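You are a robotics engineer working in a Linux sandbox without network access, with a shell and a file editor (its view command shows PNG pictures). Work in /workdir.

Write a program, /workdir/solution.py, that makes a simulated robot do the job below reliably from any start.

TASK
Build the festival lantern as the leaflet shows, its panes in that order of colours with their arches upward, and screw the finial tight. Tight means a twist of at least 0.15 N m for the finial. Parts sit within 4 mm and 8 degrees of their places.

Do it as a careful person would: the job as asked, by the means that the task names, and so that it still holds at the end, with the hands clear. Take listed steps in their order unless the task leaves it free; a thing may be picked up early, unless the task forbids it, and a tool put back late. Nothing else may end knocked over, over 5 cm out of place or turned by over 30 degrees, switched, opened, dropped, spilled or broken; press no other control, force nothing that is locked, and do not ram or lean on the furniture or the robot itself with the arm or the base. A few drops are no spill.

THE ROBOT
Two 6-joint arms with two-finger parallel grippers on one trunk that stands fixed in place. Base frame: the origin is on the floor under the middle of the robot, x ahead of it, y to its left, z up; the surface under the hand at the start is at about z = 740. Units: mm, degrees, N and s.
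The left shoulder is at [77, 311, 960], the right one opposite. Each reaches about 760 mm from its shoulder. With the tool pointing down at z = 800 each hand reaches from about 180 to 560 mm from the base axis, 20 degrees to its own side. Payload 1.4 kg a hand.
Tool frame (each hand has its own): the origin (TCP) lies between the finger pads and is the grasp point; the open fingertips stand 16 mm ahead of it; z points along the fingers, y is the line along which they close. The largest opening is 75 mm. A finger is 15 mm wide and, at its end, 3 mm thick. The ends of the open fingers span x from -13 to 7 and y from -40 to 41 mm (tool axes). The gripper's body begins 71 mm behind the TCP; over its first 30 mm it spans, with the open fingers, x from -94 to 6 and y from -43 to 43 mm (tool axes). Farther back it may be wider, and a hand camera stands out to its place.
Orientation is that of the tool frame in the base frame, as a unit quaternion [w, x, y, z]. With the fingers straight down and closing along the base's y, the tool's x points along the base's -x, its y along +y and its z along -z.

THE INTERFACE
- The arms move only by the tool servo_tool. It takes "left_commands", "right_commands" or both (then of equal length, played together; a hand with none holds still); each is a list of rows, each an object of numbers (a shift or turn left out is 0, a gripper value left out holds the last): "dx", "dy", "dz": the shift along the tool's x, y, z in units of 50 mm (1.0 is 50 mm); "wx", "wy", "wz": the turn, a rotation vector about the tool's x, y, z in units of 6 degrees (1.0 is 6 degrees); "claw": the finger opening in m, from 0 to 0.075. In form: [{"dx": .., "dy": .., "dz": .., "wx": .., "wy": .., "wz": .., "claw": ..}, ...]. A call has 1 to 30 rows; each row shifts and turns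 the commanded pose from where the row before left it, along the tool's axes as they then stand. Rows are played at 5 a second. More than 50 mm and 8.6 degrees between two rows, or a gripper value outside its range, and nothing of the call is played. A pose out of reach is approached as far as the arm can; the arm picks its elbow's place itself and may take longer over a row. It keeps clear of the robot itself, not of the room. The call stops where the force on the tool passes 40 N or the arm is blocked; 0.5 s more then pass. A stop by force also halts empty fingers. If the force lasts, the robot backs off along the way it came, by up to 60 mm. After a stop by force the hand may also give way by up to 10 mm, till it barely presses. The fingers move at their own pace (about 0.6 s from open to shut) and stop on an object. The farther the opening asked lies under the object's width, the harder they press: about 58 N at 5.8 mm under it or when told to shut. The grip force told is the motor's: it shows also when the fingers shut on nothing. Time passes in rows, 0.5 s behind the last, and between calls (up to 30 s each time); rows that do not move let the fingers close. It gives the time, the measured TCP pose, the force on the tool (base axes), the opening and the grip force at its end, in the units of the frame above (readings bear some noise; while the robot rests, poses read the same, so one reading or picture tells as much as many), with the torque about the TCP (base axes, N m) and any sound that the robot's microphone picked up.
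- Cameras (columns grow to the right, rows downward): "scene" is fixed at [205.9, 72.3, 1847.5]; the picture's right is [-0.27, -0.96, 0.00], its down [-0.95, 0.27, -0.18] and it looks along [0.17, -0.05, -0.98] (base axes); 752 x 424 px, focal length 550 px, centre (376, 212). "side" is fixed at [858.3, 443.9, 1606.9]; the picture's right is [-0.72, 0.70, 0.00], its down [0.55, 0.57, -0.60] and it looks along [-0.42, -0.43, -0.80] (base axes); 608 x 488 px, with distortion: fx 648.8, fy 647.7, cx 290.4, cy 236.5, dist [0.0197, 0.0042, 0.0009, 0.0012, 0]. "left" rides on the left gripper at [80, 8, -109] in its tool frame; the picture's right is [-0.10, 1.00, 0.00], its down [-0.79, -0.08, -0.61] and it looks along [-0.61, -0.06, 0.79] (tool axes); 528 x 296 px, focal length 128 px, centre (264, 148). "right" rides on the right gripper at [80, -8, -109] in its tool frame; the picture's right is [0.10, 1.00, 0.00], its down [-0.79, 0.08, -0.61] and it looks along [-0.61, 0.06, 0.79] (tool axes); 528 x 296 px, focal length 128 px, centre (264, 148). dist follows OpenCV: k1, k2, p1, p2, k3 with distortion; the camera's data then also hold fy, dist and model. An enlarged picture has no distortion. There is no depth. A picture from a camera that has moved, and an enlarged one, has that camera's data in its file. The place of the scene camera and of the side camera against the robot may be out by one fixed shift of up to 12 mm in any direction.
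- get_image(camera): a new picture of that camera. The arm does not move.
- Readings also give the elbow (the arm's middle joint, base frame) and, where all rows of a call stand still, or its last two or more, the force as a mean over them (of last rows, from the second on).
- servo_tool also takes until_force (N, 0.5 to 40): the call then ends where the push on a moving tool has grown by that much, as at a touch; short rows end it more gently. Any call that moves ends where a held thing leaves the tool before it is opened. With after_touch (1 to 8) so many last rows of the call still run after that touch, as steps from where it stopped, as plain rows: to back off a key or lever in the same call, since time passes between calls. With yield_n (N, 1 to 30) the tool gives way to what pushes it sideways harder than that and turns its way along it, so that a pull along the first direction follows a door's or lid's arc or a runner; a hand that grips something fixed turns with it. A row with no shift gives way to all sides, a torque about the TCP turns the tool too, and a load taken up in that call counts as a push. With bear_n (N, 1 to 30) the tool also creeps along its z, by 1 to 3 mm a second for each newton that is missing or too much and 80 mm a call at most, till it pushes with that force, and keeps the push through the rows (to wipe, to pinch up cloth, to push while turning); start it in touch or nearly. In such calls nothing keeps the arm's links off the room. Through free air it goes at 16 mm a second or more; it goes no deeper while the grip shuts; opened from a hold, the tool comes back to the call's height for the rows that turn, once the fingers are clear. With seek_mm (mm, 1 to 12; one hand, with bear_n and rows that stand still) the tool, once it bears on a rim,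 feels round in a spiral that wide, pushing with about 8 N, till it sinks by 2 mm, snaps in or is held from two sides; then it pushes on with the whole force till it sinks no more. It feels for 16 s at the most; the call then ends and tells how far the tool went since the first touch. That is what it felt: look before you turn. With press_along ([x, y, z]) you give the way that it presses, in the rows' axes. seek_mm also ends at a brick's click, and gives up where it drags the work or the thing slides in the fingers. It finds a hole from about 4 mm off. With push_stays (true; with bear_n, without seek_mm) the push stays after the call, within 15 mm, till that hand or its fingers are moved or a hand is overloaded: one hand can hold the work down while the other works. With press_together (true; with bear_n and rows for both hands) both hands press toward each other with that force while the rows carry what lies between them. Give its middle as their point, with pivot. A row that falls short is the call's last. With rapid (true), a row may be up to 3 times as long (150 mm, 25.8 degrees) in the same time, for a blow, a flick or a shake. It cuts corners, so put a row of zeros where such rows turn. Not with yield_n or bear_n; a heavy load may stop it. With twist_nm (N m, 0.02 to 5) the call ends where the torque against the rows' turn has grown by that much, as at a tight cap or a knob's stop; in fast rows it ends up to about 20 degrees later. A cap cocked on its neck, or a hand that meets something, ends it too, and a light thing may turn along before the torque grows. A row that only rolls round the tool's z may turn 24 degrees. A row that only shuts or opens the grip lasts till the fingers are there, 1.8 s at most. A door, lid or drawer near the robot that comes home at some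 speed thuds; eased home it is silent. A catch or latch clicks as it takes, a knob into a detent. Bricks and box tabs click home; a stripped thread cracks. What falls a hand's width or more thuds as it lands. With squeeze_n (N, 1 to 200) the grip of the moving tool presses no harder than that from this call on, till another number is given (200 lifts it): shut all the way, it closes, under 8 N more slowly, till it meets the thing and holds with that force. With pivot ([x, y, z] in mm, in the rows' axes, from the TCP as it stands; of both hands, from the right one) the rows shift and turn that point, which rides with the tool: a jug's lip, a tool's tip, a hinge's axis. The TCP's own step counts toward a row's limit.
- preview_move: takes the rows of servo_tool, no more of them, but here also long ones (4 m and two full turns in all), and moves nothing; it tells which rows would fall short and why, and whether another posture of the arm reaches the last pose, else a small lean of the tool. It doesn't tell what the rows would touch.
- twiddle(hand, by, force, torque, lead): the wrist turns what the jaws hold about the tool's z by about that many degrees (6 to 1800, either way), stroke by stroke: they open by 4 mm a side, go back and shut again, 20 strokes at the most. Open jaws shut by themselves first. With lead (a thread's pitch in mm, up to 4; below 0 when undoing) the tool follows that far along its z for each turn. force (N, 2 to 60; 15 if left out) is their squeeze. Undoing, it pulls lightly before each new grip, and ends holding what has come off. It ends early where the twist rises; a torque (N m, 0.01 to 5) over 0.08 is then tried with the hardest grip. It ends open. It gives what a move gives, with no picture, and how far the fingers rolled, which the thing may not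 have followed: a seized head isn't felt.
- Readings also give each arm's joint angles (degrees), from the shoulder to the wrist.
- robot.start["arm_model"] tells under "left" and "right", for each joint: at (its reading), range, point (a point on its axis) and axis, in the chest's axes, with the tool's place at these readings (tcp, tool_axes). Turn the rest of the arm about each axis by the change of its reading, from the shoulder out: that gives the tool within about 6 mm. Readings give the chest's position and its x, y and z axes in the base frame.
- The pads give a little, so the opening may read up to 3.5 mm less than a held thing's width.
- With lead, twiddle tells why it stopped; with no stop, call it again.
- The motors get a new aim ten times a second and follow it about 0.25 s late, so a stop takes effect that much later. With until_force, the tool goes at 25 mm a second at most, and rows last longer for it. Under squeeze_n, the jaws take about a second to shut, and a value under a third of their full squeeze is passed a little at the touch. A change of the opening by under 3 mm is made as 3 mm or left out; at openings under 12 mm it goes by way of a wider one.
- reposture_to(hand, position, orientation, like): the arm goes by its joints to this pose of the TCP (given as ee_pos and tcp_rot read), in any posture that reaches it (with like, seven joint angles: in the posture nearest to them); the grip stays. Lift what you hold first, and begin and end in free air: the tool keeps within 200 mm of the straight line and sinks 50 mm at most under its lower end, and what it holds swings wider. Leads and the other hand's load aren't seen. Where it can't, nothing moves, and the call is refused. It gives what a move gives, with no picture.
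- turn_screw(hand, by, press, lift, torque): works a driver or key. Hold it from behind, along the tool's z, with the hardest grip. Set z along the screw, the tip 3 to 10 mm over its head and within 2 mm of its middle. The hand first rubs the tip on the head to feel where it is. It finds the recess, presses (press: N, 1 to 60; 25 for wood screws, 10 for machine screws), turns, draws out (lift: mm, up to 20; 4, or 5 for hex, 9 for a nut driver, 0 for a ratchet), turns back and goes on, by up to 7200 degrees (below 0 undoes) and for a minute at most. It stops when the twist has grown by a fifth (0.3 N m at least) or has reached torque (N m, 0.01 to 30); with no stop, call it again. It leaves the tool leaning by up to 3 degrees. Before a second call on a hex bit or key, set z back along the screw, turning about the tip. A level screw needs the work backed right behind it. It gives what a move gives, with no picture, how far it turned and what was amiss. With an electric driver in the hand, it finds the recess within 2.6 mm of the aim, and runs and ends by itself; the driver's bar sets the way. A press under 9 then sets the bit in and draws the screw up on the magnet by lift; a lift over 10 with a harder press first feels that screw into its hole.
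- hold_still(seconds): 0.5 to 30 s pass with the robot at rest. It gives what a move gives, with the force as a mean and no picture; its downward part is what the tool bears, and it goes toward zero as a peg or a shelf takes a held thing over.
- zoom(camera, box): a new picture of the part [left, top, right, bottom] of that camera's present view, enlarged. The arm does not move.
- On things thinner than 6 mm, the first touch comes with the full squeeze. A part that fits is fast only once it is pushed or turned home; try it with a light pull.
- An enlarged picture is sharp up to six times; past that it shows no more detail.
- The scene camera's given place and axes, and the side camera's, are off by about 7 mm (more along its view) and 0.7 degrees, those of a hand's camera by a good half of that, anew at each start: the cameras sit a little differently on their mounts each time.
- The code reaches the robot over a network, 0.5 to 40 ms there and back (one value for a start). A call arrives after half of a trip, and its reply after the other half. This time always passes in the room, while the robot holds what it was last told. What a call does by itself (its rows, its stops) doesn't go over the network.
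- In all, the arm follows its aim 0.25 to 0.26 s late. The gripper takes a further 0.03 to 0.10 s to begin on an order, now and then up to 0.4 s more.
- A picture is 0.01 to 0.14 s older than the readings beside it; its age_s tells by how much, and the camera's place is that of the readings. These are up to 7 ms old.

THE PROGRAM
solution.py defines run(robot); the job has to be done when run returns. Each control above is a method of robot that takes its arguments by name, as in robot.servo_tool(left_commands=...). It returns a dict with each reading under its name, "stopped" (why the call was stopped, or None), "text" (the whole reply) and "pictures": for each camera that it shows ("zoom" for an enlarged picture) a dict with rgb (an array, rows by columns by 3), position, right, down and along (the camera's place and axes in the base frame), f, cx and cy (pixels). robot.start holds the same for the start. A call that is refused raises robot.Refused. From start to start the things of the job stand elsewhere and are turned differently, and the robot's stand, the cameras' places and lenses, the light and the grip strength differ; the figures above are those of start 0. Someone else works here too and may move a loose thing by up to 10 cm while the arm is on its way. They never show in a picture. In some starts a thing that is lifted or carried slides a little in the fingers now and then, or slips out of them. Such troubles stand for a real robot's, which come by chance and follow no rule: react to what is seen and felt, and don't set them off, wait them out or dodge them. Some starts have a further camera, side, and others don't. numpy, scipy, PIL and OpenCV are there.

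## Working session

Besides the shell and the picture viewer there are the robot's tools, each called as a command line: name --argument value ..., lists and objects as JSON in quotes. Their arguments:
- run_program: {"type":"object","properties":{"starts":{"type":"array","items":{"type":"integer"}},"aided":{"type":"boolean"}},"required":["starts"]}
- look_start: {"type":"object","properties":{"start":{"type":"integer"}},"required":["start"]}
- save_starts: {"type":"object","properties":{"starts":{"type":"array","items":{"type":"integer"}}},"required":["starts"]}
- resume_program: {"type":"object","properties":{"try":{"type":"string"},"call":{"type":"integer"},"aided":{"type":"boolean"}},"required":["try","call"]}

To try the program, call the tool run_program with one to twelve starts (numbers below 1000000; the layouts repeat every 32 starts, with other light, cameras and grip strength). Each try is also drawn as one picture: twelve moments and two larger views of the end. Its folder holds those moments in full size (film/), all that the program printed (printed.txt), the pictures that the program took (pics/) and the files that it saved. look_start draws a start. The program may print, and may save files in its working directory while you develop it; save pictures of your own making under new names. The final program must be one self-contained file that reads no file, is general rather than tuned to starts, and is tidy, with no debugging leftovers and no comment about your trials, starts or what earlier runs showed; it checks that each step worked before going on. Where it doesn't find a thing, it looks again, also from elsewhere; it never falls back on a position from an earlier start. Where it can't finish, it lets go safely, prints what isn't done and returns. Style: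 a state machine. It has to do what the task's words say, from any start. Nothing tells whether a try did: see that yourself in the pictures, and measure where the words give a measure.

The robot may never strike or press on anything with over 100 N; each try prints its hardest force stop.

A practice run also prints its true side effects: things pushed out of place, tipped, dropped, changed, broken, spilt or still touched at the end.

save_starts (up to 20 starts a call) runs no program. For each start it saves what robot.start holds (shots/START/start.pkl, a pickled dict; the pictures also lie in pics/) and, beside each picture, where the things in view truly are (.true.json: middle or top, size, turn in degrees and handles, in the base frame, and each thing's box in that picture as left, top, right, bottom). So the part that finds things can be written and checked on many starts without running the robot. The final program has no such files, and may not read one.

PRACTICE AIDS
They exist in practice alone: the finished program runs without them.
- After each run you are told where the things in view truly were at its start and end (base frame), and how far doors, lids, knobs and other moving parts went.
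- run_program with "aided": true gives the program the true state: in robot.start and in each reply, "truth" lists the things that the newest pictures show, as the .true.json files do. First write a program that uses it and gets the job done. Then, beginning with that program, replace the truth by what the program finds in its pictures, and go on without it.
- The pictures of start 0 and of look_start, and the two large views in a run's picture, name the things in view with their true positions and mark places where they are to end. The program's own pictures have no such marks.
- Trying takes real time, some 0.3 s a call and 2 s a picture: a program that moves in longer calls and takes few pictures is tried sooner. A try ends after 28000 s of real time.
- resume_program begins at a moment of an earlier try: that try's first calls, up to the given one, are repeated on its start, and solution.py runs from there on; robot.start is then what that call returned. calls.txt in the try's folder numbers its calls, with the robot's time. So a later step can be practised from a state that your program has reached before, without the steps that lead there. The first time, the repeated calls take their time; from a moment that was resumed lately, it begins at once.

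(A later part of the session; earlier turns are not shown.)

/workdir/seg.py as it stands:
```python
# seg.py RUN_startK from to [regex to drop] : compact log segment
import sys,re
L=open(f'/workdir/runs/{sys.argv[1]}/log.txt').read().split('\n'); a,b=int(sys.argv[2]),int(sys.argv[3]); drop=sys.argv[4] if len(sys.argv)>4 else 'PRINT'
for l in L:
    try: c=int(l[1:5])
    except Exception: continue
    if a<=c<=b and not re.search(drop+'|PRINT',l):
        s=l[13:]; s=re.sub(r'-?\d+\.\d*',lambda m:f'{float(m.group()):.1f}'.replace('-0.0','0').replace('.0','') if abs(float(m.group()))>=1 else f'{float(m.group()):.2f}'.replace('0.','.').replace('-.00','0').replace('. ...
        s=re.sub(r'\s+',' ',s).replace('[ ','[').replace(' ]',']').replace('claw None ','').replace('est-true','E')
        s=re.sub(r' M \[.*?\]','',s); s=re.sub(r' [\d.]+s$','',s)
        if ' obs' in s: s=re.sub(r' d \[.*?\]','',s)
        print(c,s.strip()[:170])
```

View /workdir/v/a.png

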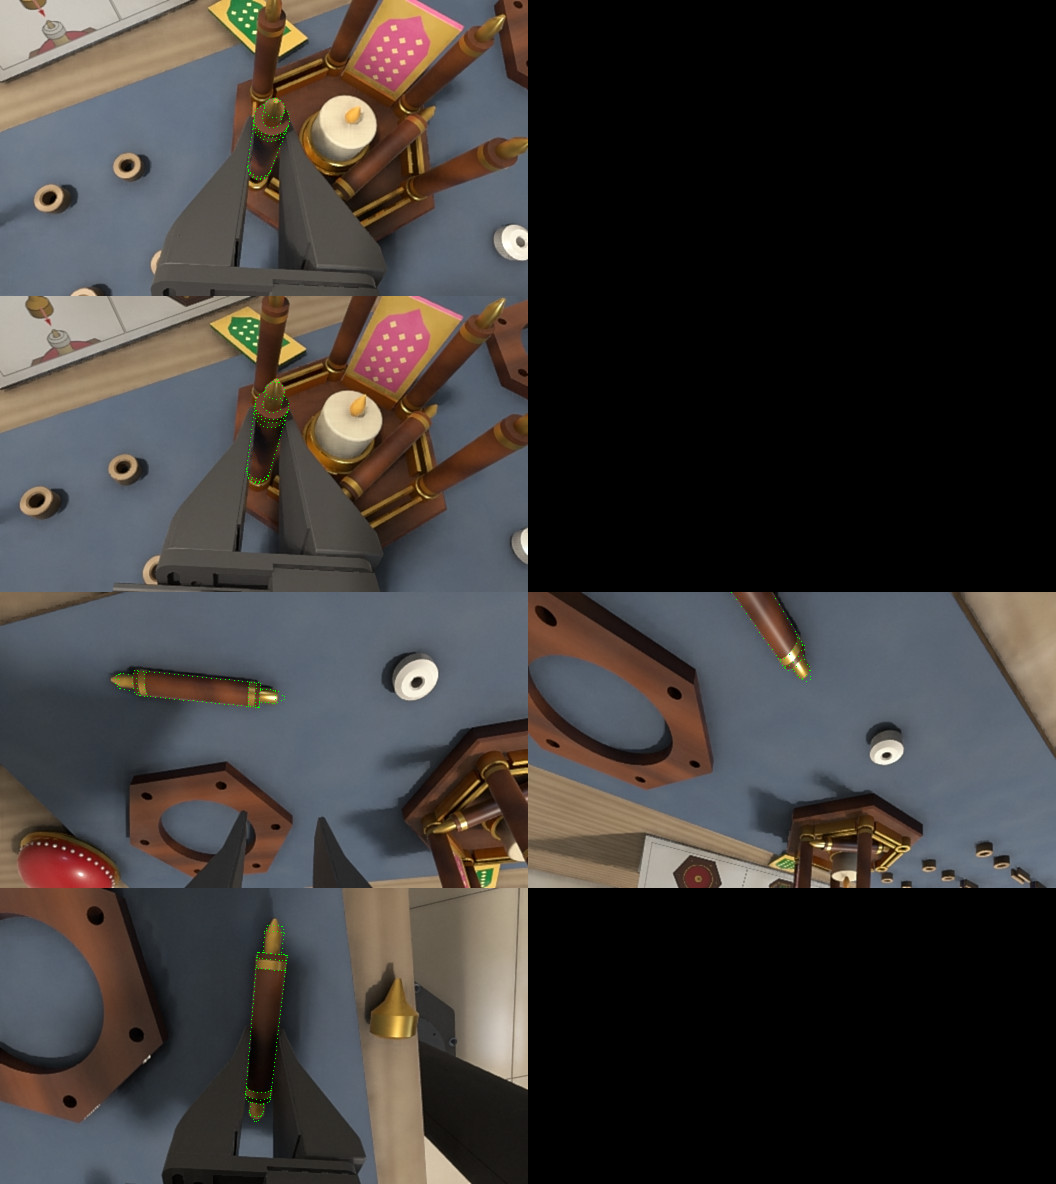

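```bash
cd /workdir && cat src/g_find.py
```

```text
# ---------------------------------------------------------------------------- finding things

UPRIGHT, UPSIDE_DOWN, LYING = np.eye(3), turn([180, 0, 0]), turn([0, 90, 0])
RESTS = {   # the ways each part can lie on even ground
    'holder': [UPRIGHT, UPSIDE_DOWN, LYING], 'candle': [UPRIGHT, LYING], 'pillar': [LYING, UPRIGHT],
    'ring': [UPRIGHT, UPSIDE_DOWN], 'dome': [UPRIGHT, turn([0, 140, 0])], 'bead': [UPRIGHT, LYING, UPSIDE_DOWN],
    'finial': [UPRIGHT, LYING, turn([0, 121, 0])], **{colour: [LYING] for colour in PANE_COLOURS},
}
DIRECTIONS = np.array([polar(math.sqrt(1 - z * z), 137.508 * k, z) for k, z in enumerate(np.linspace(-0.993, 0.993, 140))])
RANDOM = np.random.default_rng(0)


class Part(Body):
    """A loose part. Its origin is in the middle of its underside."""

    def __init__(self, name, T=None, steady=False):
        super().__init__(name, SOLIDS[name], T)
        self.steady = steady    # in a stand or in the lantern, so that it can serve as a landmark
        self.known = steady     # seen from near by since it last came to rest
        self.perched = False    # not lying as it would on even ground
        self.middle = self.solids[0].middle
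        self.skin = np.concatenate([solid.skin(3.0) for solid in self.solids])
        self.radius = np.linalg.norm(self.skin - self.middle, axis=1).max()
        self.corners = self.skin[np.unique((self.skin @ DIRECTIONS.T).argmax(0))]
        self.half_width = self.skin[:, 1].max()
        self.blur = 0.35 / self.half_width
        self.flip = pose(2 * self.middle, UPSIDE_DOWN)  # changes its two ends over

    @property
    def centre(self):
        return carry(self.world, self.middle)

    @property
    def berth(self):
        """What a hand keeps clear of: its skin, but more round a pillar in the lantern, which jumps out at a touch."""
        return self.skin + 1.5 * unit(self.skin * [1, 1, 0]) * (self.name == 'pillar' and self.parent is not None)

    def doubt(self, shift, tilt, spin=None, about=None):
        """A covariance of its pose, for shifts along the world's axes and turns about its middle or another point."""
        frame = pose(self.middle if about is None else about, self.world[:3, :3].T)
        return scatter(frame, np.r_[np.broadcast_to(shift, 3), tilt, tilt, tilt if spin is None else spin])

    def doubt_in_hand(self, slide):
        """A covariance of its pose between two finger pads, where it can slide up or down and pivot."""
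        play = 0.2 * slide
        return self.doubt((0, 0, slide), 0) + scatter(inverse(self.T) @ PADS, [play, 0.2, play, 0.3, 1.6 * slide, 0.3])

    def height_over_ground(self, T):
        points = carry(T, self.skin)
        return float((points[:, 2] - ground(points)).min())

    def slide_from(self, T):
        """How far its ends lie from where they would at another pose."""
        ends = [np.zeros(3), 2 * self.middle]
        return float(np.linalg.norm(carry(self.T, ends) - carry(T, ends), axis=1).max())

    def alike(self, A, B):
        """Whether it lies about the same way at two poses."""
        across = abs(A[:3, 0] @ B[:3, 0]) if self.name in PANE_COLOURS else 1.0
        return norm(carry(A - B, self.middle)) < 7 and min(A[:3, 2] @ B[:3, 2], across) > 0.94

    @staticmethod
    def pinched(T, nominal):
        """The pose nearest to T that flat pads allow a part which they could hold at a nominal pose; in the tool's frame."""
        nominal = inverse(PADS) @ nominal
        return PADS @ from_step(to_step(inverse(PADS) @ T @ inverse(nominal)) * [1, 0, 1, 0, 1, 0]) @ nominal

    def level(self, within):
        """Sets it exactly as it would rest if it lies nearly so on even ground, and tells whether it does."""
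        axis, points = self.T[:3, 2], carry(self.T, self.skin)
        if np.ptp(ground(points[points[:, 2] < points[:, 2].min() + 0.4 * self.radius])) > 0:
            return False
        for rest in sorted(RESTS[self.name], key=lambda rest: abs(math.acos(rest[2, 2]) - math.acos(np.clip(axis[2], -1, 1)))):
            goal = np.r_[unit(axis[:2]) * norm(rest[:2, 2]), rest[2, 2]]
            rotation = swing_onto(axis, goal) @ self.T[:3, :3]
            if self.name in PANE_COLOURS:
                rotation = swing_onto(rotation[:, 1], rotation[:, 1] * [1, 1, 0]) @ rotation
            if norm(turn_vector(rotation @ self.T[:3, :3].T)) < within:
                self.T = pose(self.centre - rotation @ self.middle, rotation)
                return True
        return False

    def guises(self):
        """Its pose, and for the bead and the ring also the one with its two ends changed over; the more upright first."""
        poses = [self.T] + [self.T @ self.flip] * (self.name in ('bead', 'ring'))
        return [T for T in poses if T[2, 2] > max(each[2, 2] for each in poses) - 1]

    def land(self, eye):
        """Shifts it along the line of sight till it rests on the ground, for one picture tells little of distance."""
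        sight = unit(self.centre - eye)
        self.T = shifted(self.T, sight * self.height_over_ground(self.T) / max(-sight[2], 0.5))

    def hang_by_its_end(self):
        """Lets it slide down in the hand till only its thin upper end is between the fingers."""
        hand = self.parent.world
        slide = carry(self.world, self.skin)[:, 2].max() - carry(hand, [0.8, 0, 16])[2] - 18
        self.T = inverse(hand) @ shifted(self.world, -slide * UP)

    def resting(self, place, rotation):
        """Its pose on the ground with its middle over this place, leaning on the mat's edge where it would."""
        beyond = np.r_[MAT_LOW - place[:2], place[:2] - MAT_HIGH]
        axis = [(0, -1, 0), (1, 0, 0), (0, 1, 0), (-1, 0, 0)][beyond.argmax()]
        poses = []
        for lean in (0, 5, 9, 14, 19, 25) if -3 < beyond.max() < self.radius else (0,):
            leaning = turn(np.multiply(axis, lean)) @ rotation
            T = pose(np.r_[place[:2], 0] - leaning @ self.middle, leaning)
            poses.append(shifted(T, -self.height_over_ground(T) * UP))
        return min(poses, key=lambda T: carry(T, self.middle)[2])


def ground(points):
    """The height of the table, the mat or the lantern's base under each point."""
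    flat = np.asarray(points)[..., :2]
    on_base = (np.abs(flat @ np.array([polar(1, angle)[:2] for angle in (0, 60, 120)]).T) < 76).all(-1)
    return np.where(on_base, FLOOR_Z, np.where(((flat > MAT_LOW) & (flat < MAT_HIGH)).all(-1), 0.0, TABLE_Z))


def find_board(view, height):
    """The board's pose in the frame of the view's camera, from the outline of its blue mat at about this height."""
    cell = 6.0
    x, y = np.mgrid[0:1000:cell, -900:900:cell]
    pixels = view.project(np.stack([x, y, np.full_like(x, height)], -1))
    blue = np.tanh(likelihood(view.colour(pixels), MATERIAL['mat']) - 1.0) * view.inside(pixels)
    best = (-np.inf, None)
    for yaw in range(-30, 31, 2):
        around = np.mgrid[-50:51, -90:91].transpose(1, 2, 0) * cell @ turn([0, 0, yaw])[:2, :2]
        beyond = np.maximum(MAT_LOW - around, around - MAT_HIGH).max(-1)
        shape = np.where(beyond < 0, 1.0, -1.0) * (np.abs(beyond) < 40)
        score = cv2.filter2D(blue.astype(np.float32), -1, shape.astype(np.float32), borderType=cv2.BORDER_CONSTANT)
        i = np.unravel_index(score.argmax(), score.shape)
        best = max(best, (score[i], spun(yaw, (x[i], y[i], height))), key=lambda pair: pair[0])
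    return best[1]


def find_leaflet(view):
    """The leaflet's pose, from its pale lower outline against the table."""
    outline = np.concatenate([np.linspace(a, b, 30) for a, b in (LEAFLET[:2], LEAFLET[[1, 2]], LEAFLET[[0, 3]])])
    outline = outline[outline[:, 2] < 200]
    inward = 7 * np.where(outline[:, 2:] == 0, unit(LEAFLET[3] - LEAFLET[0]), -np.sign(outline * [0, 1, 0]))
    places = np.mgrid[130:280:5, -150:151:6, TABLE_Z:TABLE_Z + 1].reshape(3, -1).T
    best = (-np.inf, None)
    for yaw in range(-22, 23, 2):
        pixels = [view.project(places[:, None] + carry(spun(yaw), outline + side * inward)) for side in (1, -1)]
        inner, outer = (np.tanh((view.colour(each) @ [-1, 1, 0] + 0.44) / 0.08) for each in pixels)
        score = ((inner - outer) * view.inside(pixels[0]) * view.inside(pixels[1])).sum(1)
        best = max(best, (score.max(), spun(yaw, places[score.argmax()])), key=lambda pair: pair[0])
    return best[1]


def window(view, centre, radius, cells):
    """A square grid of pixels over what lies within a radius of a point, and the size in mm of one of its cells there."""
    far = max(carry(inverse(view.camera.world), centre)[2], radius)
    middle = view.project(centre)
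    half = radius * view.f / far * math.hypot(1, norm(middle - view.centre) / view.f)
    steps = np.linspace(-half, half, cells)
    return middle + np.stack(np.meshgrid(steps, steps), -1), 2 * half / (cells - 1) * far / view.f


def evidence(views, part, others, cells=72, against=None):
    """How much of a part's area in the views (in mm²) looks like it rather than like what lies behind; and that area.

    If a material is given, only the area counts that has this material behind it.
    """
    good = area = 0.0
    for view in views:
        pixels, cell = window(view, part.centre, 1.12 * part.radius, cells)
        pixels = pixels[view.inside(pixels)]
        depth, material, _ = view.cast([part], pixels)
        pixels, material, depth = (each[np.isfinite(depth)] for each in (pixels, material, depth))
        behind_depth, behind, _ = view.cast(others, pixels)
        shows = (depth < behind_depth) & (behind == MATERIAL[against] if against else KIN[material] != KIN[behind])
        if shows.any():
            good += float(testimony(view.colour(pixels[shows][None])[0], material[shows], behind[shows]).sum()) * cell ** 2
            area += int(shows.sum()) * cell ** 2
    return good, area


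def borne_out(part, match, views, others):
    """Whether the views show a part where a match has put it: by its edges, or by fewer of them and its colours."""
    if match.shows(part):
        return True
    if part.name == 'bead':     # it may not stand out from the white leaflet, but on its stud it hides the gilt collar
        good, area = evidence(views, part, others, against='gilt')
        if good > 0.2 * max(area, 50.0):
            return True
    good, area = evidence(views, part, others)
    return match.support(part)[1] > 0.2 and good > 0.6 * max(area, 50.0)


def belied(part, view, others):
    """Whether a view shows the background where it ought to show a part."""
    sight = part.centre - view.camera.world[:3, 3]
    if part.name in PANE_COLOURS and abs(unit(sight) @ part.world[:3, 0]) < 0.4:    # glare takes its colour away
        return False
    good, area = evidence([view], part, others, 40)
    return area > max(700.0, 120 * (norm(sight) / view.f) ** 2) and good < (0 if part.name == 'pillar' else -0.3) * area


def blame(view, scene, marks, suspects):
    """Moves that one of some bodies, each with how far it may be off, by which the marks fit a view best; or none."""
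    def fit():
        slack = {body: np.multiply(doubt, 0.04) for body, doubt in suspects.items()}
        return Match([view], scene, slack, [4], marks).support()[0], [body.T for body in suspects]

    def restore(poses):
        for body, T in zip(suspects, poses):
            body.T = T

    start = [body.T for body in suspects]
    outcomes = [(1.1 * fit()[0] + 5, start)]
    for body, doubt in suspects.items():
        restore(start)
        Match([view], scene, {body: doubt}, [24, 16, 10, 6, 4], marks)
        outcomes.append(fit())
    restore(max(outcomes, key=lambda outcome: outcome[0])[1])


def likely_places(view, part, others):
    """Places on the table where a view has the part's colours and the other models do not explain them."""
    cell = 3.0
    x, y = np.mgrid[-240:340:cell, -700:480:cell]
    points = np.stack([x, y, ground(np.stack([x, y], -1)) + 8.0], -1)
    pixels = view.project(points)
    shows = view.inside(pixels)
    if not shows.any():
        return []
    behind, colour = view.cast(others, pixels[shows])[1], view.colour(pixels)[shows]
    materials = {int(material) for solid in part.solids for material in solid.material} - {MATERIAL['finger'], MATERIAL['bore']}
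    gain = np.zeros(x.shape, np.float32)
    gain[shows] = np.max([testimony(colour, material, behind) for material in materials], 0) * (behind != MATERIAL['other'])
    spot, around = (cv2.GaussianBlur(np.maximum(gain, 0), (0, 0), size * part.radius / cell) for size in (0.45, 1.3))
    gain = spot - around
    places = []
    while len(places) < 4 and gain.max() > 0.03:
        i = np.unravel_index(gain.argmax(), gain.shape)
        places.append((float(gain[i]), view, points[i]))
        gain[np.hypot(x - x[i], y - y[i]) < 1.3 * part.radius] = 0
    return places


@functools.cache
def aspects(name):
    """For each of the DIRECTIONS: points that show on a part from there, their materials, and the area that they cover."""
    part, found = Part(name), []
    square = 2 * (np.outer(np.arange(2500) + 0.5, [0.7548777, 0.5698403]) % 1) - 1
    for direction in DIRECTIONS:
        eye = part.middle + 600 * direction
        rays = unit(part.middle + part.radius * square @ swing_onto(UP, direction)[:, :2].T - eye)
        depth, material, _ = cast([part], eye, rays)
        hits = np.flatnonzero(np.isfinite(depth))
        i = np.resize(hits, 96)
        found.append((eye + depth[i, None] * rays[i], material[i], 4 * part.radius ** 2 * len(hits) / len(rays)))
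    return [np.array(each) for each in zip(*found)]


class Clues:
    """How far the colours round a place in a view speak for each material of a part, rather than for the other things."""

    CELLS = 120

    def __init__(self, view, part, others, place, reach):
        self.view, self.part, self.eye = view, part, view.camera.world[:3, 3]
        self.far = norm(place - self.eye)
        pixels, _ = window(view, place, reach, self.CELLS)
        self.corner, self.cell = pixels[0, 0], pixels[0, 1, 0] - pixels[0, 0, 0]
        self.depth, behind = (each.reshape(self.CELLS, -1) for each in view.cast(others, pixels.reshape(-1, 2))[:2])
        colour, shows = view.colour(pixels), view.inside(pixels)
        shows[[0, -1]] = shows[:, [0, -1]] = False
        self.votes = np.zeros((len(MATERIAL), self.CELLS, self.CELLS))
        for material in np.unique(aspects(part.name)[1]):
            self.votes[material] = cv2.GaussianBlur(testimony(colour, material, behind), (0, 0), 0.6) * shows

    def score(self, poses):
        """For each of many poses, the area (in mm²) that speaks for it less the area that speaks against it."""
        points, materials, areas = aspects(self.part.name)
        eyes = np.einsum('nji,nj->ni', poses[:, :3, :3], self.eye - poses[:, :3, 3]) - self.part.middle
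        k = (eyes @ DIRECTIONS.T).argmax(1)
        points = carry_each(poses, points[k])
        column, row = np.clip(np.rint((self.view.project(points) - self.corner) / self.cell), 0, self.CELLS - 1).astype(int).T
        shows = np.linalg.norm(points - self.eye, axis=2) < self.depth[row.T, column.T] + 2
        return (self.votes[materials[k], row.T, column.T] * shows).mean(1) * areas[k] * self.far ** 2 / (eyes ** 2).sum(1)


def varied(poses, doubt, count):
    """So many poses at random round each of these, with this covariance."""
    steps = RANDOM.multivariate_normal(np.zeros(6), doubt, len(poses) * count)
    return np.repeat(poses, count, 0) @ poses_of(steps[:, :3], turns_of(steps[:, 3:]))


def heights(part, poses):
    """How high a part is over the ground at each of many poses."""
    corners = carry_each(poses, part.corners)
    return (corners[..., 2] - ground(corners)).min(1)


def climb(clues, part, poses, doubt, flips=False):
    """Varies the most promising of many poses till they suit the clues. Gives the best few that differ, with their scores."""
    def scores(poses):
        height = heights(part, poses) * (part.parent is None)
        afloat = np.maximum(height, 0) * (len(clues) > 1)
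        poses[:, 2, 3] += afloat - height
        return sum(each.score(poses) for each in clues) / len(clues) * (1 - np.minimum(afloat, 12) / 120)

    score = scores(poses)
    for k, share in enumerate(np.geomspace(1, 0.1, 14)):
        best = np.argsort(-score)[:64]
        poses = poses[best]
        if flips and k == 6:
            poses[40:] = poses[:24] @ part.flip
        tries = varied(poses, share ** 2 * doubt, 12)
        tries[::12] = poses
        score = scores(tries).reshape(-1, 12)
        poses, score = tries[12 * np.arange(len(poses)) + score.argmax(1)], score.max(1)
    found = []
    for i in np.argsort(-score)[:40]:
        if score[i] > 0.7 * score.max() > 0 and not any(part.alike(poses[i], T) for _, T in found):
            found.append((float(score[i]), poses[i]))
    return found[:5]


def likely_poses(views, part, others, place, spread, guesses=()):
    """The poses, with their scores, in which a part may rest within spread of a place; then the best for each rest."""
    def strewn(rotations):
        poses = poses_of(place + RANDOM.normal(0, spread / 2, (len(rotations), 3)) - rotations @ part.middle, rotations)
        poses[:, 2, 3] -= heights(part, poses)
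        return poses

    clues = [Clues(view, part, others, place, part.radius + 1.3 * spread) for view in views]
    rests, shift = RESTS[part.name], 1.5 + part.radius / 18
    level = [strewn(turns_of(RANDOM.uniform(0, 360, (700, 1)) * UP) @ rest) for rest in rests]
    doubt = scatter(pose(part.middle), [shift] * 3 + [10] * 3)
    poses = level + [strewn(Rotation.from_quat(RANDOM.normal(size=(1500, 4))).as_matrix())]
    poses += [guesses, varied(np.array(guesses), doubt, 200)] if len(guesses) else []
    found = climb(clues, part, np.concatenate(poses), doubt, True)
    for rest, poses in zip(rests, level) if len(views) > 1 else ():
        best = climb(clues, part, poses, scatter(pose(part.middle, rest.T), [shift, shift, 0.01, 0.01, 0.01, 10]))[:1]
        found += [each for each in best if not any(part.alike(each[1], T) for _, T in found)]
    return found


def settle(views, part, others, loose=()):
    """Matches a resting part to views, freely and then as on even ground. Keeps the better; gives how well it is borne out."""
    def match(shift, tilt, searches):
        if grounded:
            part.land(views[0].camera.world[:3, 3])
        free = {part: part.doubt(shift, tilt, 8), **{view.camera: [0.5, 0.5, 0.5, 0.1, 0.1, 0.1] for view in loose}}
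        return Match(views, others + [part], free, searches, [part] + others[:4] * bool(loose), 3.0)

    def score(match):
        (good, area), edges = evidence(views, part, others, 110), match.support(part, 2.0)[1]
        share = 0.2 if edges > 0.52 and len(views) > 1 else 0.35    # deep shade leaves edges, but little colour
        least = max(share * area, min(0.25 * part.radius, 0.6 * part.half_width) * part.radius)
        unusual = part.T[2, 2] < {'holder': 0.8, 'pillar': -0.8}.get(part.name, -2)
        return good * math.sqrt(edges) * (good > least and edges > 0.35) * (0.8 if unusual else 1.0)

    grounded = len(views) == 1 and part.height_over_ground(part.T) < 4
    match((3, 3, 2), 6, [10, 7])
    best = (score(match((2, 2, 1.5), 5, [5, 4])), part.T, True)
    if part.level(45 if grounded else 8) and (grounded or abs(part.height_over_ground(part.T)) < 4):
        match((2, 2, 0.5), 0.2, [7, 5])
        best = max(best, (1.12 * score(match((1, 1, 0.3), 0.2, [4])), part.T, False), key=lambda each: each[0])
    return best


def keep_best(part, candidates, others, spots=()):
    """Gives a part the best of some poses, each with the views that suggest it. Tells whether any is borne out.

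    A pose in which it sits at one of the spots is the more likely for that.
    """
    best = (0.0, part.T, part.perched)
    for views, part.T in candidates:
        score, part.T, perched = settle(views, part, others, views[1:])
        score *= 1.25 if any(spot.holds(part) for spot in spots) else 1.0
        best = max(best, (score, part.T, perched), key=lambda each: each[0])
    _, part.T, part.perched = best
    part.T = part.guises()[0]
    return best[0] > 0


def find_near(views, part, others, spots=()):
    """Works out how a part rests near where it is thought to be, from views of that place. Tells whether it is there."""
    guesses = [part.T] + [spot.nearest(part) for spot in spots]
    poses = likely_poses(views, part, others, part.centre, 22, guesses)
    return keep_best(part, [(views, T) for T in guesses + [T for _, T in poses]], others, spots)


def find_part(views, part, others, ruled_out=()):
    """Searches views of the table for a part, except at some places. Sets its pose and tells whether it was found."""
    places, poses = list(ruled_out), []
    for _, _, place in sorted((each for view in views for each in likely_places(view, part, others)), key=lambda each: -each[0]):
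        if len(places) < 6 + len(ruled_out) and all(norm((place - other)[:2]) > 0.6 * part.radius for other in places):
            places.append(place)
            view = min(views, key=lambda view: np.abs(view.project(place) / view.size - 0.5).max())
            poses += [(score, [view], T) for score, T in likely_poses([view], part, others, place, 0.3 * part.radius + 4)[:3]]
    return keep_best(part, [each[1:] for each in sorted(poses, key=lambda each: -each[0])[:8]], others)


def find_in_hand(views, part, others, before):
    """Works out how a part has slid in the fingers since it had a pose there. Tells whether the views bear that out."""
    hand, guesses = part.parent.world, [part.T]
    poses = varied(np.array([hand @ before]), part.doubt_in_hand(9), 1500)
    clues = [Clues(view, part, others, part.centre, part.radius + 25) for view in views]
    guesses += [part.pinched(inverse(hand) @ T, before) for _, T in climb(clues, part, poses, part.doubt_in_hand(3))]
    guesses += [part.T @ part.flip] * (part.name == 'pillar')
    best = (0.0, guesses[0])
    for T in guesses:
        part.T = T
        count, edges = Match(views, others + [part], {part: part.doubt_in_hand(3)}, [11, 7, 4], [part]).support(within=2.0)
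        good, area = evidence(views, part, others)
        if good > 0.35 * area and edges > 0.4 and count > 10:
            best = max(best, (good * edges * (1.15 if T is guesses[0] else 1), part.T), key=lambda pair: pair[0])
    part.T = best[1]
    return best[0] > 0
```

```bash
cd /workdir; export OMP_NUM_THREADS=1 OPENBLAS_NUM_THREADS=1; python3 rel2.py 048 049 051 | cut -c1-230; grep -ac "thud" runs/04[89]_*/log.txt runs/051_*/log.txt | grep -v ":0"
```

```text
215 4
049_start130  318 r [58. 33. 16.] ax [-0.1  0.1] tt 0 tilt41 h80 jump [-0.7 -0.7 -1.4] tool [ 1.6 -0.4  0.5] F [-0.9 -0.5  3.7] 27.8 14.0 3 [ 0.8 -0.1  7. ]
049_start135 1006 r [-58.  34.  16.] ax [-0.3  0.1] tt 1 tilt72 h81 jump [-2.9 -1.3 -5.8] tool [ 6.4 -0.2 -1.3] F [-0.8 -0.3  3.8] 28.9 14.0 2 [ 2.7 -0.1 13.1]
051_start162  364 r [-57. -33.  16.] ax [ 0.1 -0.2] tt 0 tilt41 h78 jump [-3.  -2.1 -3.3] tool [ 4.9 -0.3  0.2] F [-1.1 -0.8  5.3] 29.1 13.9 2 [0.5 0.3 5.2]
051_start170  203 r [ 58. -33.  16.] ax [-0.3 -0.2] tt 0 tilt40 h79 jump [-2.4 -1.1 -3.5] tool [4.3 0.3 1. ] F [-1.4 -1.8  5.3] 27.3 13.9 1 [0.8 0.1 5.4]
jump [[-4.3, -3.6, -2.2, -0.6, 0.2], [-2.2, -1.3, 1.0, 2.3, 2.9], [-6.4, -4.9, -2.8, -1.0, 0.4]]
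jt [[-0.8, 1.1, 3.9, 6.2, 7.7], [-0.9, -0.5, 0.0, 0.6, 1.0], [-1.1, -0.6, -0.0, 0.9, 2.0]]
F [[-2.0, -1.5, -0.4, 0.7, 1.2], [-1.4, -1.0, 0.0, 1.1, 1.7], [1.2, 2.1, 3.7, 6.0, 6.7]]
ax [[-0.6, -0.4, -0.2, 0.0, 0.1], [-0.3, -0.1, 0.1, 0.3, 0.5]]
rel [[-1.1, -0.5, 0.6, 1.8, 2.7], [-0.4, -0.3, -0.1, 0.2, 0.4], [4.3, 5.0, 5.7, 6.6, 11.6]]
56 0 [  0 191  24]
runs/048_start109/log.txt:1
runs/048_start113/log.txt:1
runs/049_start130/log.txt:1
runs/049_start133/log.txt:1
runs/051_start162/log.txt:1
```

```bash
cd /workdir && for f in runs/04[89]_*/log.txt runs/051_*/log.txt; do n=$(grep -ac SETBACK $f); t=$(grep -a "PRINT" $f | tail -1 | cut -c1-60); echo "$f sb=$n $(grep -aE 'thud|left the tool; ' $f | grep -av SETBACK | cut -c2-5,17-34 | tr '\n' ';') $t"; done | sed 's#runs/##; s#/log.txt##' | cut -c1-220
```

```text
048_start108 sb=15  [ 157  169.3] PRINT Not done: holder, candle, pillar, pillar
048_start109 sb=2  766 STOPPED stopped i; 766 TEXT heard: thud; 767INT Setback: the l; 988 STOPPED stopped i; 989INT Setback: the r; [1523 1583.2] PRINT The lantern is built.
048_start110 sb=0  [1508 1475.8] PRINT The lantern is built.
048_start111 sb=4  [1709 1409.0] PRINT Not done: pink, green, ring, dome, bead,
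048_start112 sb=8  [1508 1525.7] PRINT The lantern is built.
048_start113 sb=3  699 STOPPED stopped i; 699 TEXT heard: thud; 700INT Setback: the l; 968 STOPPED stopped i; 969INT Setback: the l; [1665 1755.1] PRINT The lantern is built.
048_start114 sb=1  993 STOPPED stopped i; 994INT Setback: the r; [1483 1535.1] PRINT The lantern is built.
048_start115 sb=0  [1536 1563.2] PRINT The lantern is built.
048_start116 sb=0  [1369 1443.3] PRINT The lantern is built.
048_start117 sb=18  923 STOPPED stopped i; 924INT Setback: the r; [1283 1256.5] PRINT Not done: finial
048_start118 sb=1  [1477 1541.6] PRINT The lantern is built.
048_start119 sb=12  [1394 1457.3] PRINT The lantern is built.
049_start128 sb=1  [1484 1510.0] PRINT The lantern is built.
049_start129 sb=2 1059 STOPPED stopped i;1060INT Setback: the r; [1435 1459.4] PRINT The lantern is built.
049_start130 sb=9  318 TEXT heard: thud; [ 923 1000.1] PRINT Not done: pillar, pink, green, blue, blu
049_start131 sb=24  [1680 1576.3] PRINT Not done: bead, finial
049_start132 sb=1  [1825 1742.0] PRINT The lantern is built.
049_start133 sb=4  458 STOPPED stopped i; 459INT Setback: the l; 665 STOPPED stopped i; 666INT Setback: the l;1162 STOPPED stopped i;1163INT Setback: the r;1266 STOPPED stopped i;1266 TEXT heard: thud;1267INT Setback: th
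049_start134 sb=10 1001 STOPPED stopped i;1002INT Setback: the l; [2051 2105.0] PRINT The finial is tight: 0.28 N m.
049_start135 sb=2  [1864 2001.4] PRINT The lantern is built.
049_start136 sb=1  [1378 1431.0] PRINT The lantern is built.
049_start137 sb=6  [1877 1803.2] PRINT The lantern is built.
049_start140 sb=14  432 STOPPED stopped i; 433INT Setback: the l; [ 527  553.1] PRINT Not done: pillar, green, pink, blue, blu
049_start143 sb=0  [1701 1613.4] PRINT The lantern is built.
051_start162 sb=11  624 TEXT heard: thud; [1049 1139.6] PRINT Not done: pillar, pillar, green, blue, b
051_start163 sb=2  [1726 1677.5] PRINT The lantern is built.
051_start164 sb=1 1049 STOPPED stopped i;1050INT Setback: the r; [1619 1593.2] PRINT The lantern is built.
051_start166 sb=0  [1467 1452.6] PRINT The lantern is built.
051_start169 sb=0  [1390 1497.5] PRINT The lantern is built.
051_start170 sb=1  [1432 1598.1] PRINT The lantern is built.
051_start171 sb=1  [1497 1490.8] PRINT The lantern is built.
051_start172 sb=0  [1519 1492.1] PRINT The lantern is built.
051_start174 sb=1  990 STOPPED stopped i; 991INT Setback: the r; [1472 1512.3] PRINT The lantern is built.
051_start177 sb=0  [1572 1586.6] PRINT The lantern is built.
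051_start181 sb=1  [1450 1471.7] PRINT The lantern is built.
051_start182 sb=0  [1645 1583.5] PRINT The lantern is built.
```

```bash
cd /workdir && python3 seg.py 049_start135 620 650 | cut -c1-220; grep -a "FIND find_near True pillar\|FIND find_part True pillar" runs/049_start135/log.txt | sed -E 's/ +/ /g' | cut -c1-140 | head; echo; python3 seg.py 049_start130 312 330 | cut -c1-220;  grep -a "FIND find_near True pillar\|FIND find_part True pillar" runs/049_start130/log.txt | sed -E 's/ +/ /g' | cut -c1-140 | head -8
```

```text
620 play l n2 tcp [31.4 -.82 114.6] err [.30 -.03 .98] .16 F [-1.7 .40 1.2] gap 3.2 g33.7
623 obs166 l tcp [31.4 -.78 115.5] sup 1695/.76
623 green [58.1 -.08 32.7] ax[-17.6 .04] | E [-.08 -.04 .64] tilt 18 moved [.10 .08 -.01 .09 -.08 .01] sup 106/.72
624 play l n6 claw 0 {'squeeze_n': 3} tcp [31.6 -1.3 115.2] err [.51 -.53 .69] .26 F [-1 .50 .30] gap 4 g6
625 play l n4 tcp [31.4 -1.6 107.3] err [.51 -.88 1.4] .37 F [-1.2 .50 .90] gap 4 g6.2
628 obs167 l tcp [31.3 -1.5 107.6] sup 1656/.75
628 green [58.2 -.70 24.8] ax[-17.7 .01] | E [-.11 .31 .64] tilt 18 moved [-.23 -.20 -.04 -.10 .17 .25] sup 100/.71
629 play l n7 tcp [48.6 -3.5 108] err [-6.4 -2.6 .94] 2.1 F [-2.8 2.5 1.3] gap 5.8 g6.8
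630 play l n4 tcp [52.7 -3 104.7] err [-5.2 -3.4 3.5] 1.6 F [-2.2 -.20 1.7] gap 6.1 g6.5
630 STATE release green sb0 rt1201
631 play l n3 claw 18 tcp [56.5 -1.8 104] err [-1.4 -2.2 2.8] .43 F [-1.1 .60 -.60] gap 18.4 g.10
632 play l n5 tcp [52.6 9.7 132.8] err [0 -.96 -1.6] .34 F [-.10 -1 -.60] gap 18.4 g.10
632 STATE check green sb0 rt1206
635 obs168 l tcp [51.5 7.6 131.4] sup 1077/.53
635 green [59.7 2.1 15.2] ax[-4.6 -1.2] | E [2.3 -.76 -.99] tilt 3 moved [-2 -2.3 -.98 -1.1 4.5 2.4] sup 56/.59
638 obs169 l tcp [51.5 7.9 131.6] sup 1102/.54
638 green [56.7 1.2 16.1] ax[-2.8 .04] | E [.63 -.78 .09] tilt 3 moved [-.20 .24 .01 .10 2.7 .21] sup 79/.74
638 DOUBTFUL ['pillar [-57.7 -32.2 15.9] ax[-.05 -.03] | E [-57.7 31.7 -.08] tilt 0', 'pillar [-1.4 67.3 16] ax[-.15 .01] | E [-57.5 32.3 .04] tilt 0', 'pillar [-58 33.8 16] 
638 STATE choose green sb0 rt1212
638 STATE examine green sb0 rt1212
640 play l n44 tcp [-327.8 590 252.4] err [1.9 .08 .34] .38 F [.20 .60 1.1] gap 18.4 g.10
641 play r n9 tcp [-71.6 -56.2 155.3] err [1.4 1.2 1.4] .38 F [-1.4 -.70 .20] gap 74.9 g0
643 obs170 r tcp [-71.1 -57.5 156] sup 717/.66
644 play r n17 tcp [-74.8 -23.6 191.9] err [.55 .84 .73] .38 F [.90 .10 .30] gap 74.9 g0
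646 obs171 r tcp [-75.4 -23.9 191] sup 626/.70
646 FIND find_near False pillar [-57.7 -32.2 15.9] ax[-.05 -.03] | E [-57.7 31.7 -.08] tilt 0 z1 perched False moved 0
646 STATE search green sb1 rt1229
647 play r n27 tcp [-327.5 -423.2 254.9] err [.45 1 2] .42 F [.40 -1.1 .90] gap 74.9 g0
[ 110 128.6] FIND find_near True pillar [ 50.11 145.1 0.09] ax[-0.06 -0.02] | est-true [0.06 0.08 0.09] tilt 0 z1.00 perched False moved 0.1
[ 654 626.5] FIND find_part True pillar [-91.96 25.46 7.17] ax[-57.26 -1.93] | est-true [ 0.07 -0.33 -0.81] tilt 90 z0.00 perched False move
[ 660 638.0] FIND find_near True pillar [-91.59 26.16 6.92] ax[-57.25 -2.31] | est-true [ 0.45 0.02 -0.88] tilt 90 z0.00 perched False moved
[ 675 657.0] FIND find_part True pillar [-70.17 112.85 7.2 ] ax[55.87 12.7 ] | est-true [ 4.52 1.59 -0.82] tilt 90 z-0.00 perched False move
[ 682 671.3] FIND find_near True pillar [-70.41 112.25 8.4 ] ax[55.79 13.07] | est-true [4.2 1.34 0.25] tilt 90 z-0.00 perched False moved 1
[ 696 688.8] FIND find_part True pillar [21.09 89.56 7.21] ax[47.01 32.76] | est-true [ 0.57 -0.14 -0.81] tilt 90 z-0.00 perched False moved
[ 703 701.8] FIND find_near True pillar [20.39 89.98 8.37] ax[47.19 32.49] | est-true [0.04 0.03 0.2 ] tilt 90 z-0.00 perched False moved 1.
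[ 712 723.1] FIND find_near True pillar [56.32 35.09 15.29] ax[-0.08 0. ] | est-true [ 0.25 0.09 -0.71] tilt 0 z1.00 perched False moved 1.0
[ 744 767.3] FIND find_near True pillar [-107.86 -386.12 8.75] ax[-28.45 49.73] | est-true [-0.19 -0.12 0.9 ] tilt 90 z0.00 perched False mo
[ 854 872.3] FIND find_near True pillar [-125.29 -388.74 8.07] ax[-0.35 57.29] | est-true [-0.61 -0.74 0.17] tilt 90 z0.00 perched False mov

313 obs84 r tcp [54.3 31.9 95.8] sup 1695/.86
313 pillar [57.8 33.1 16] ax[.05 .10] | E [.84 .19 -.01] tilt 0 moved [0 .06 -.08 .35 -.14 0] sup 139/.79
314 play r n4 tcp [53.9 32.4 95.7] err [3.8 1.3 3.5] .70 F [-.90 -.50 3.7] gap 14 g27.8
317 obs85 r tcp [54.1 31.8 95.8] sup 1683/.85
317 pillar [57.8 33.1 16] ax[-.06 .07] | E [.78 .18 -.02] tilt 0 moved [.05 .07 -.09 .54 .04 0] sup 135/.77
318 TEXT heard: thud
318 play r n3 claw 30.4 tcp [53 30.9 93.8] err [3.1 .58 2.1] .59 F [.30 -1.1 -.30] gap 30 g.10
319 play r n5 tcp [44.8 28.7 123.5] err [2.1 .07 -1.3] .08 F [2.1 .30 .40] gap 30 g.10
319 STATE check pillar sb0 rt677
322 obs86 r tcp [44.5 29.2 123] sup 1368/.66
322 pillar [57.3 32 15.1] ax[.72 1.5] | E [8 -111.6 15.1] tilt 0 moved [-.87 -.81 -.99 -1.1 1.2 -.01] sup 6/.03
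322 DOUBTFUL ['pillar [59.4 -35.8 16] ax[0 -.03] | E [-11.7 99.2 61] tilt 90', 'pillar [1 -66.7 16] ax[0 -.01] | E [-70 68.3 61] tilt 90']
322 SETBACK check the pillar does not sit in its place
322 STATE recover pillar sb1 rt680
322 STATE examine pillar sb1 rt680
323 play l n25 tcp [-282.7 591.3 252.2] err [.09 -3 -.41] .23 F [.10 -.10 .20] gap 75 g.10
324 play r n12 tcp [24.5 35.8 162.2] err [.01 -.37 1.1] .43 F [-.30 -1.2 -.40] gap 30 g0
326 obs87 r tcp [24.9 35.9 162.5] sup 677/.74
327 play r n11 tcp [56.4 32.9 193.1] err [.67 -1.8 .11] .33 F [-.40 .90 .80] gap 30 g0
329 obs88 r tcp [56.4 33.6 193.5] sup 578/.81
329 FIND find_near False pillar [61.9 30.1 16.1] ax[-.04 .02] | E [11.9 -114.9 16.1] tilt 0 z1 perched False moved 0
329 STATE search pillar sb2 rt699
[ 338 361.2] FIND find_part True pillar [ 57.86 133.09 7.19] ax[-55.75 -13.23] | est-true [ 0.29 -0.15 0.19] tilt 90 z0.00 perched False mov
[ 345 376.7] FIND find_near True pillar [-41.07 109.88 8.13] ax[55.81 12.98] | est-true [4.55 0.88 0.99] tilt 90 z-0.00 perched False moved 
[ 359 393.6] FIND find_part True pillar [ 19.49 -148.86 7.08] ax[55.34 14.84] | est-true [-0.32 -0.13 -0.92] tilt 90 z0.00 perched False mov
[ 365 405.5] FIND find_near True pillar [ 118.12 -122.15 7.91] ax[-55.29 -15.02] | est-true [-4.03 -1.04 0.36] tilt 90 z0.01 perched False m
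[ 386 428.4] FIND find_part True pillar [ 255.93 -362.53 -1.82] ax[ 31.7 -47.73] | est-true [ 2.25 0.32 -0.82] tilt 90 z0.00 perched False m
[ 389 435.3] FIND find_near True pillar [ 256.12 -359.46 -1.84] ax[ 31.97 -47.54] | est-true [ 2.7 3.56 -0.91] tilt 90 z-0.00 perched False 
[ 422 481.2] FIND find_near True pillar [-135.33 -48.39 7.71] ax[ 0.21 57.3 ] | est-true [-0.13 -0.39 -0.35] tilt 90 z-0.00 perched False mo
[ 524 592.0] FIND find_near True pillar [-151.51 43.49 8.32] ax[ 28.46 -49.73] | est-true [-1.18 -0.51 0.28] tilt 90 z-0.00 perched False mo
```

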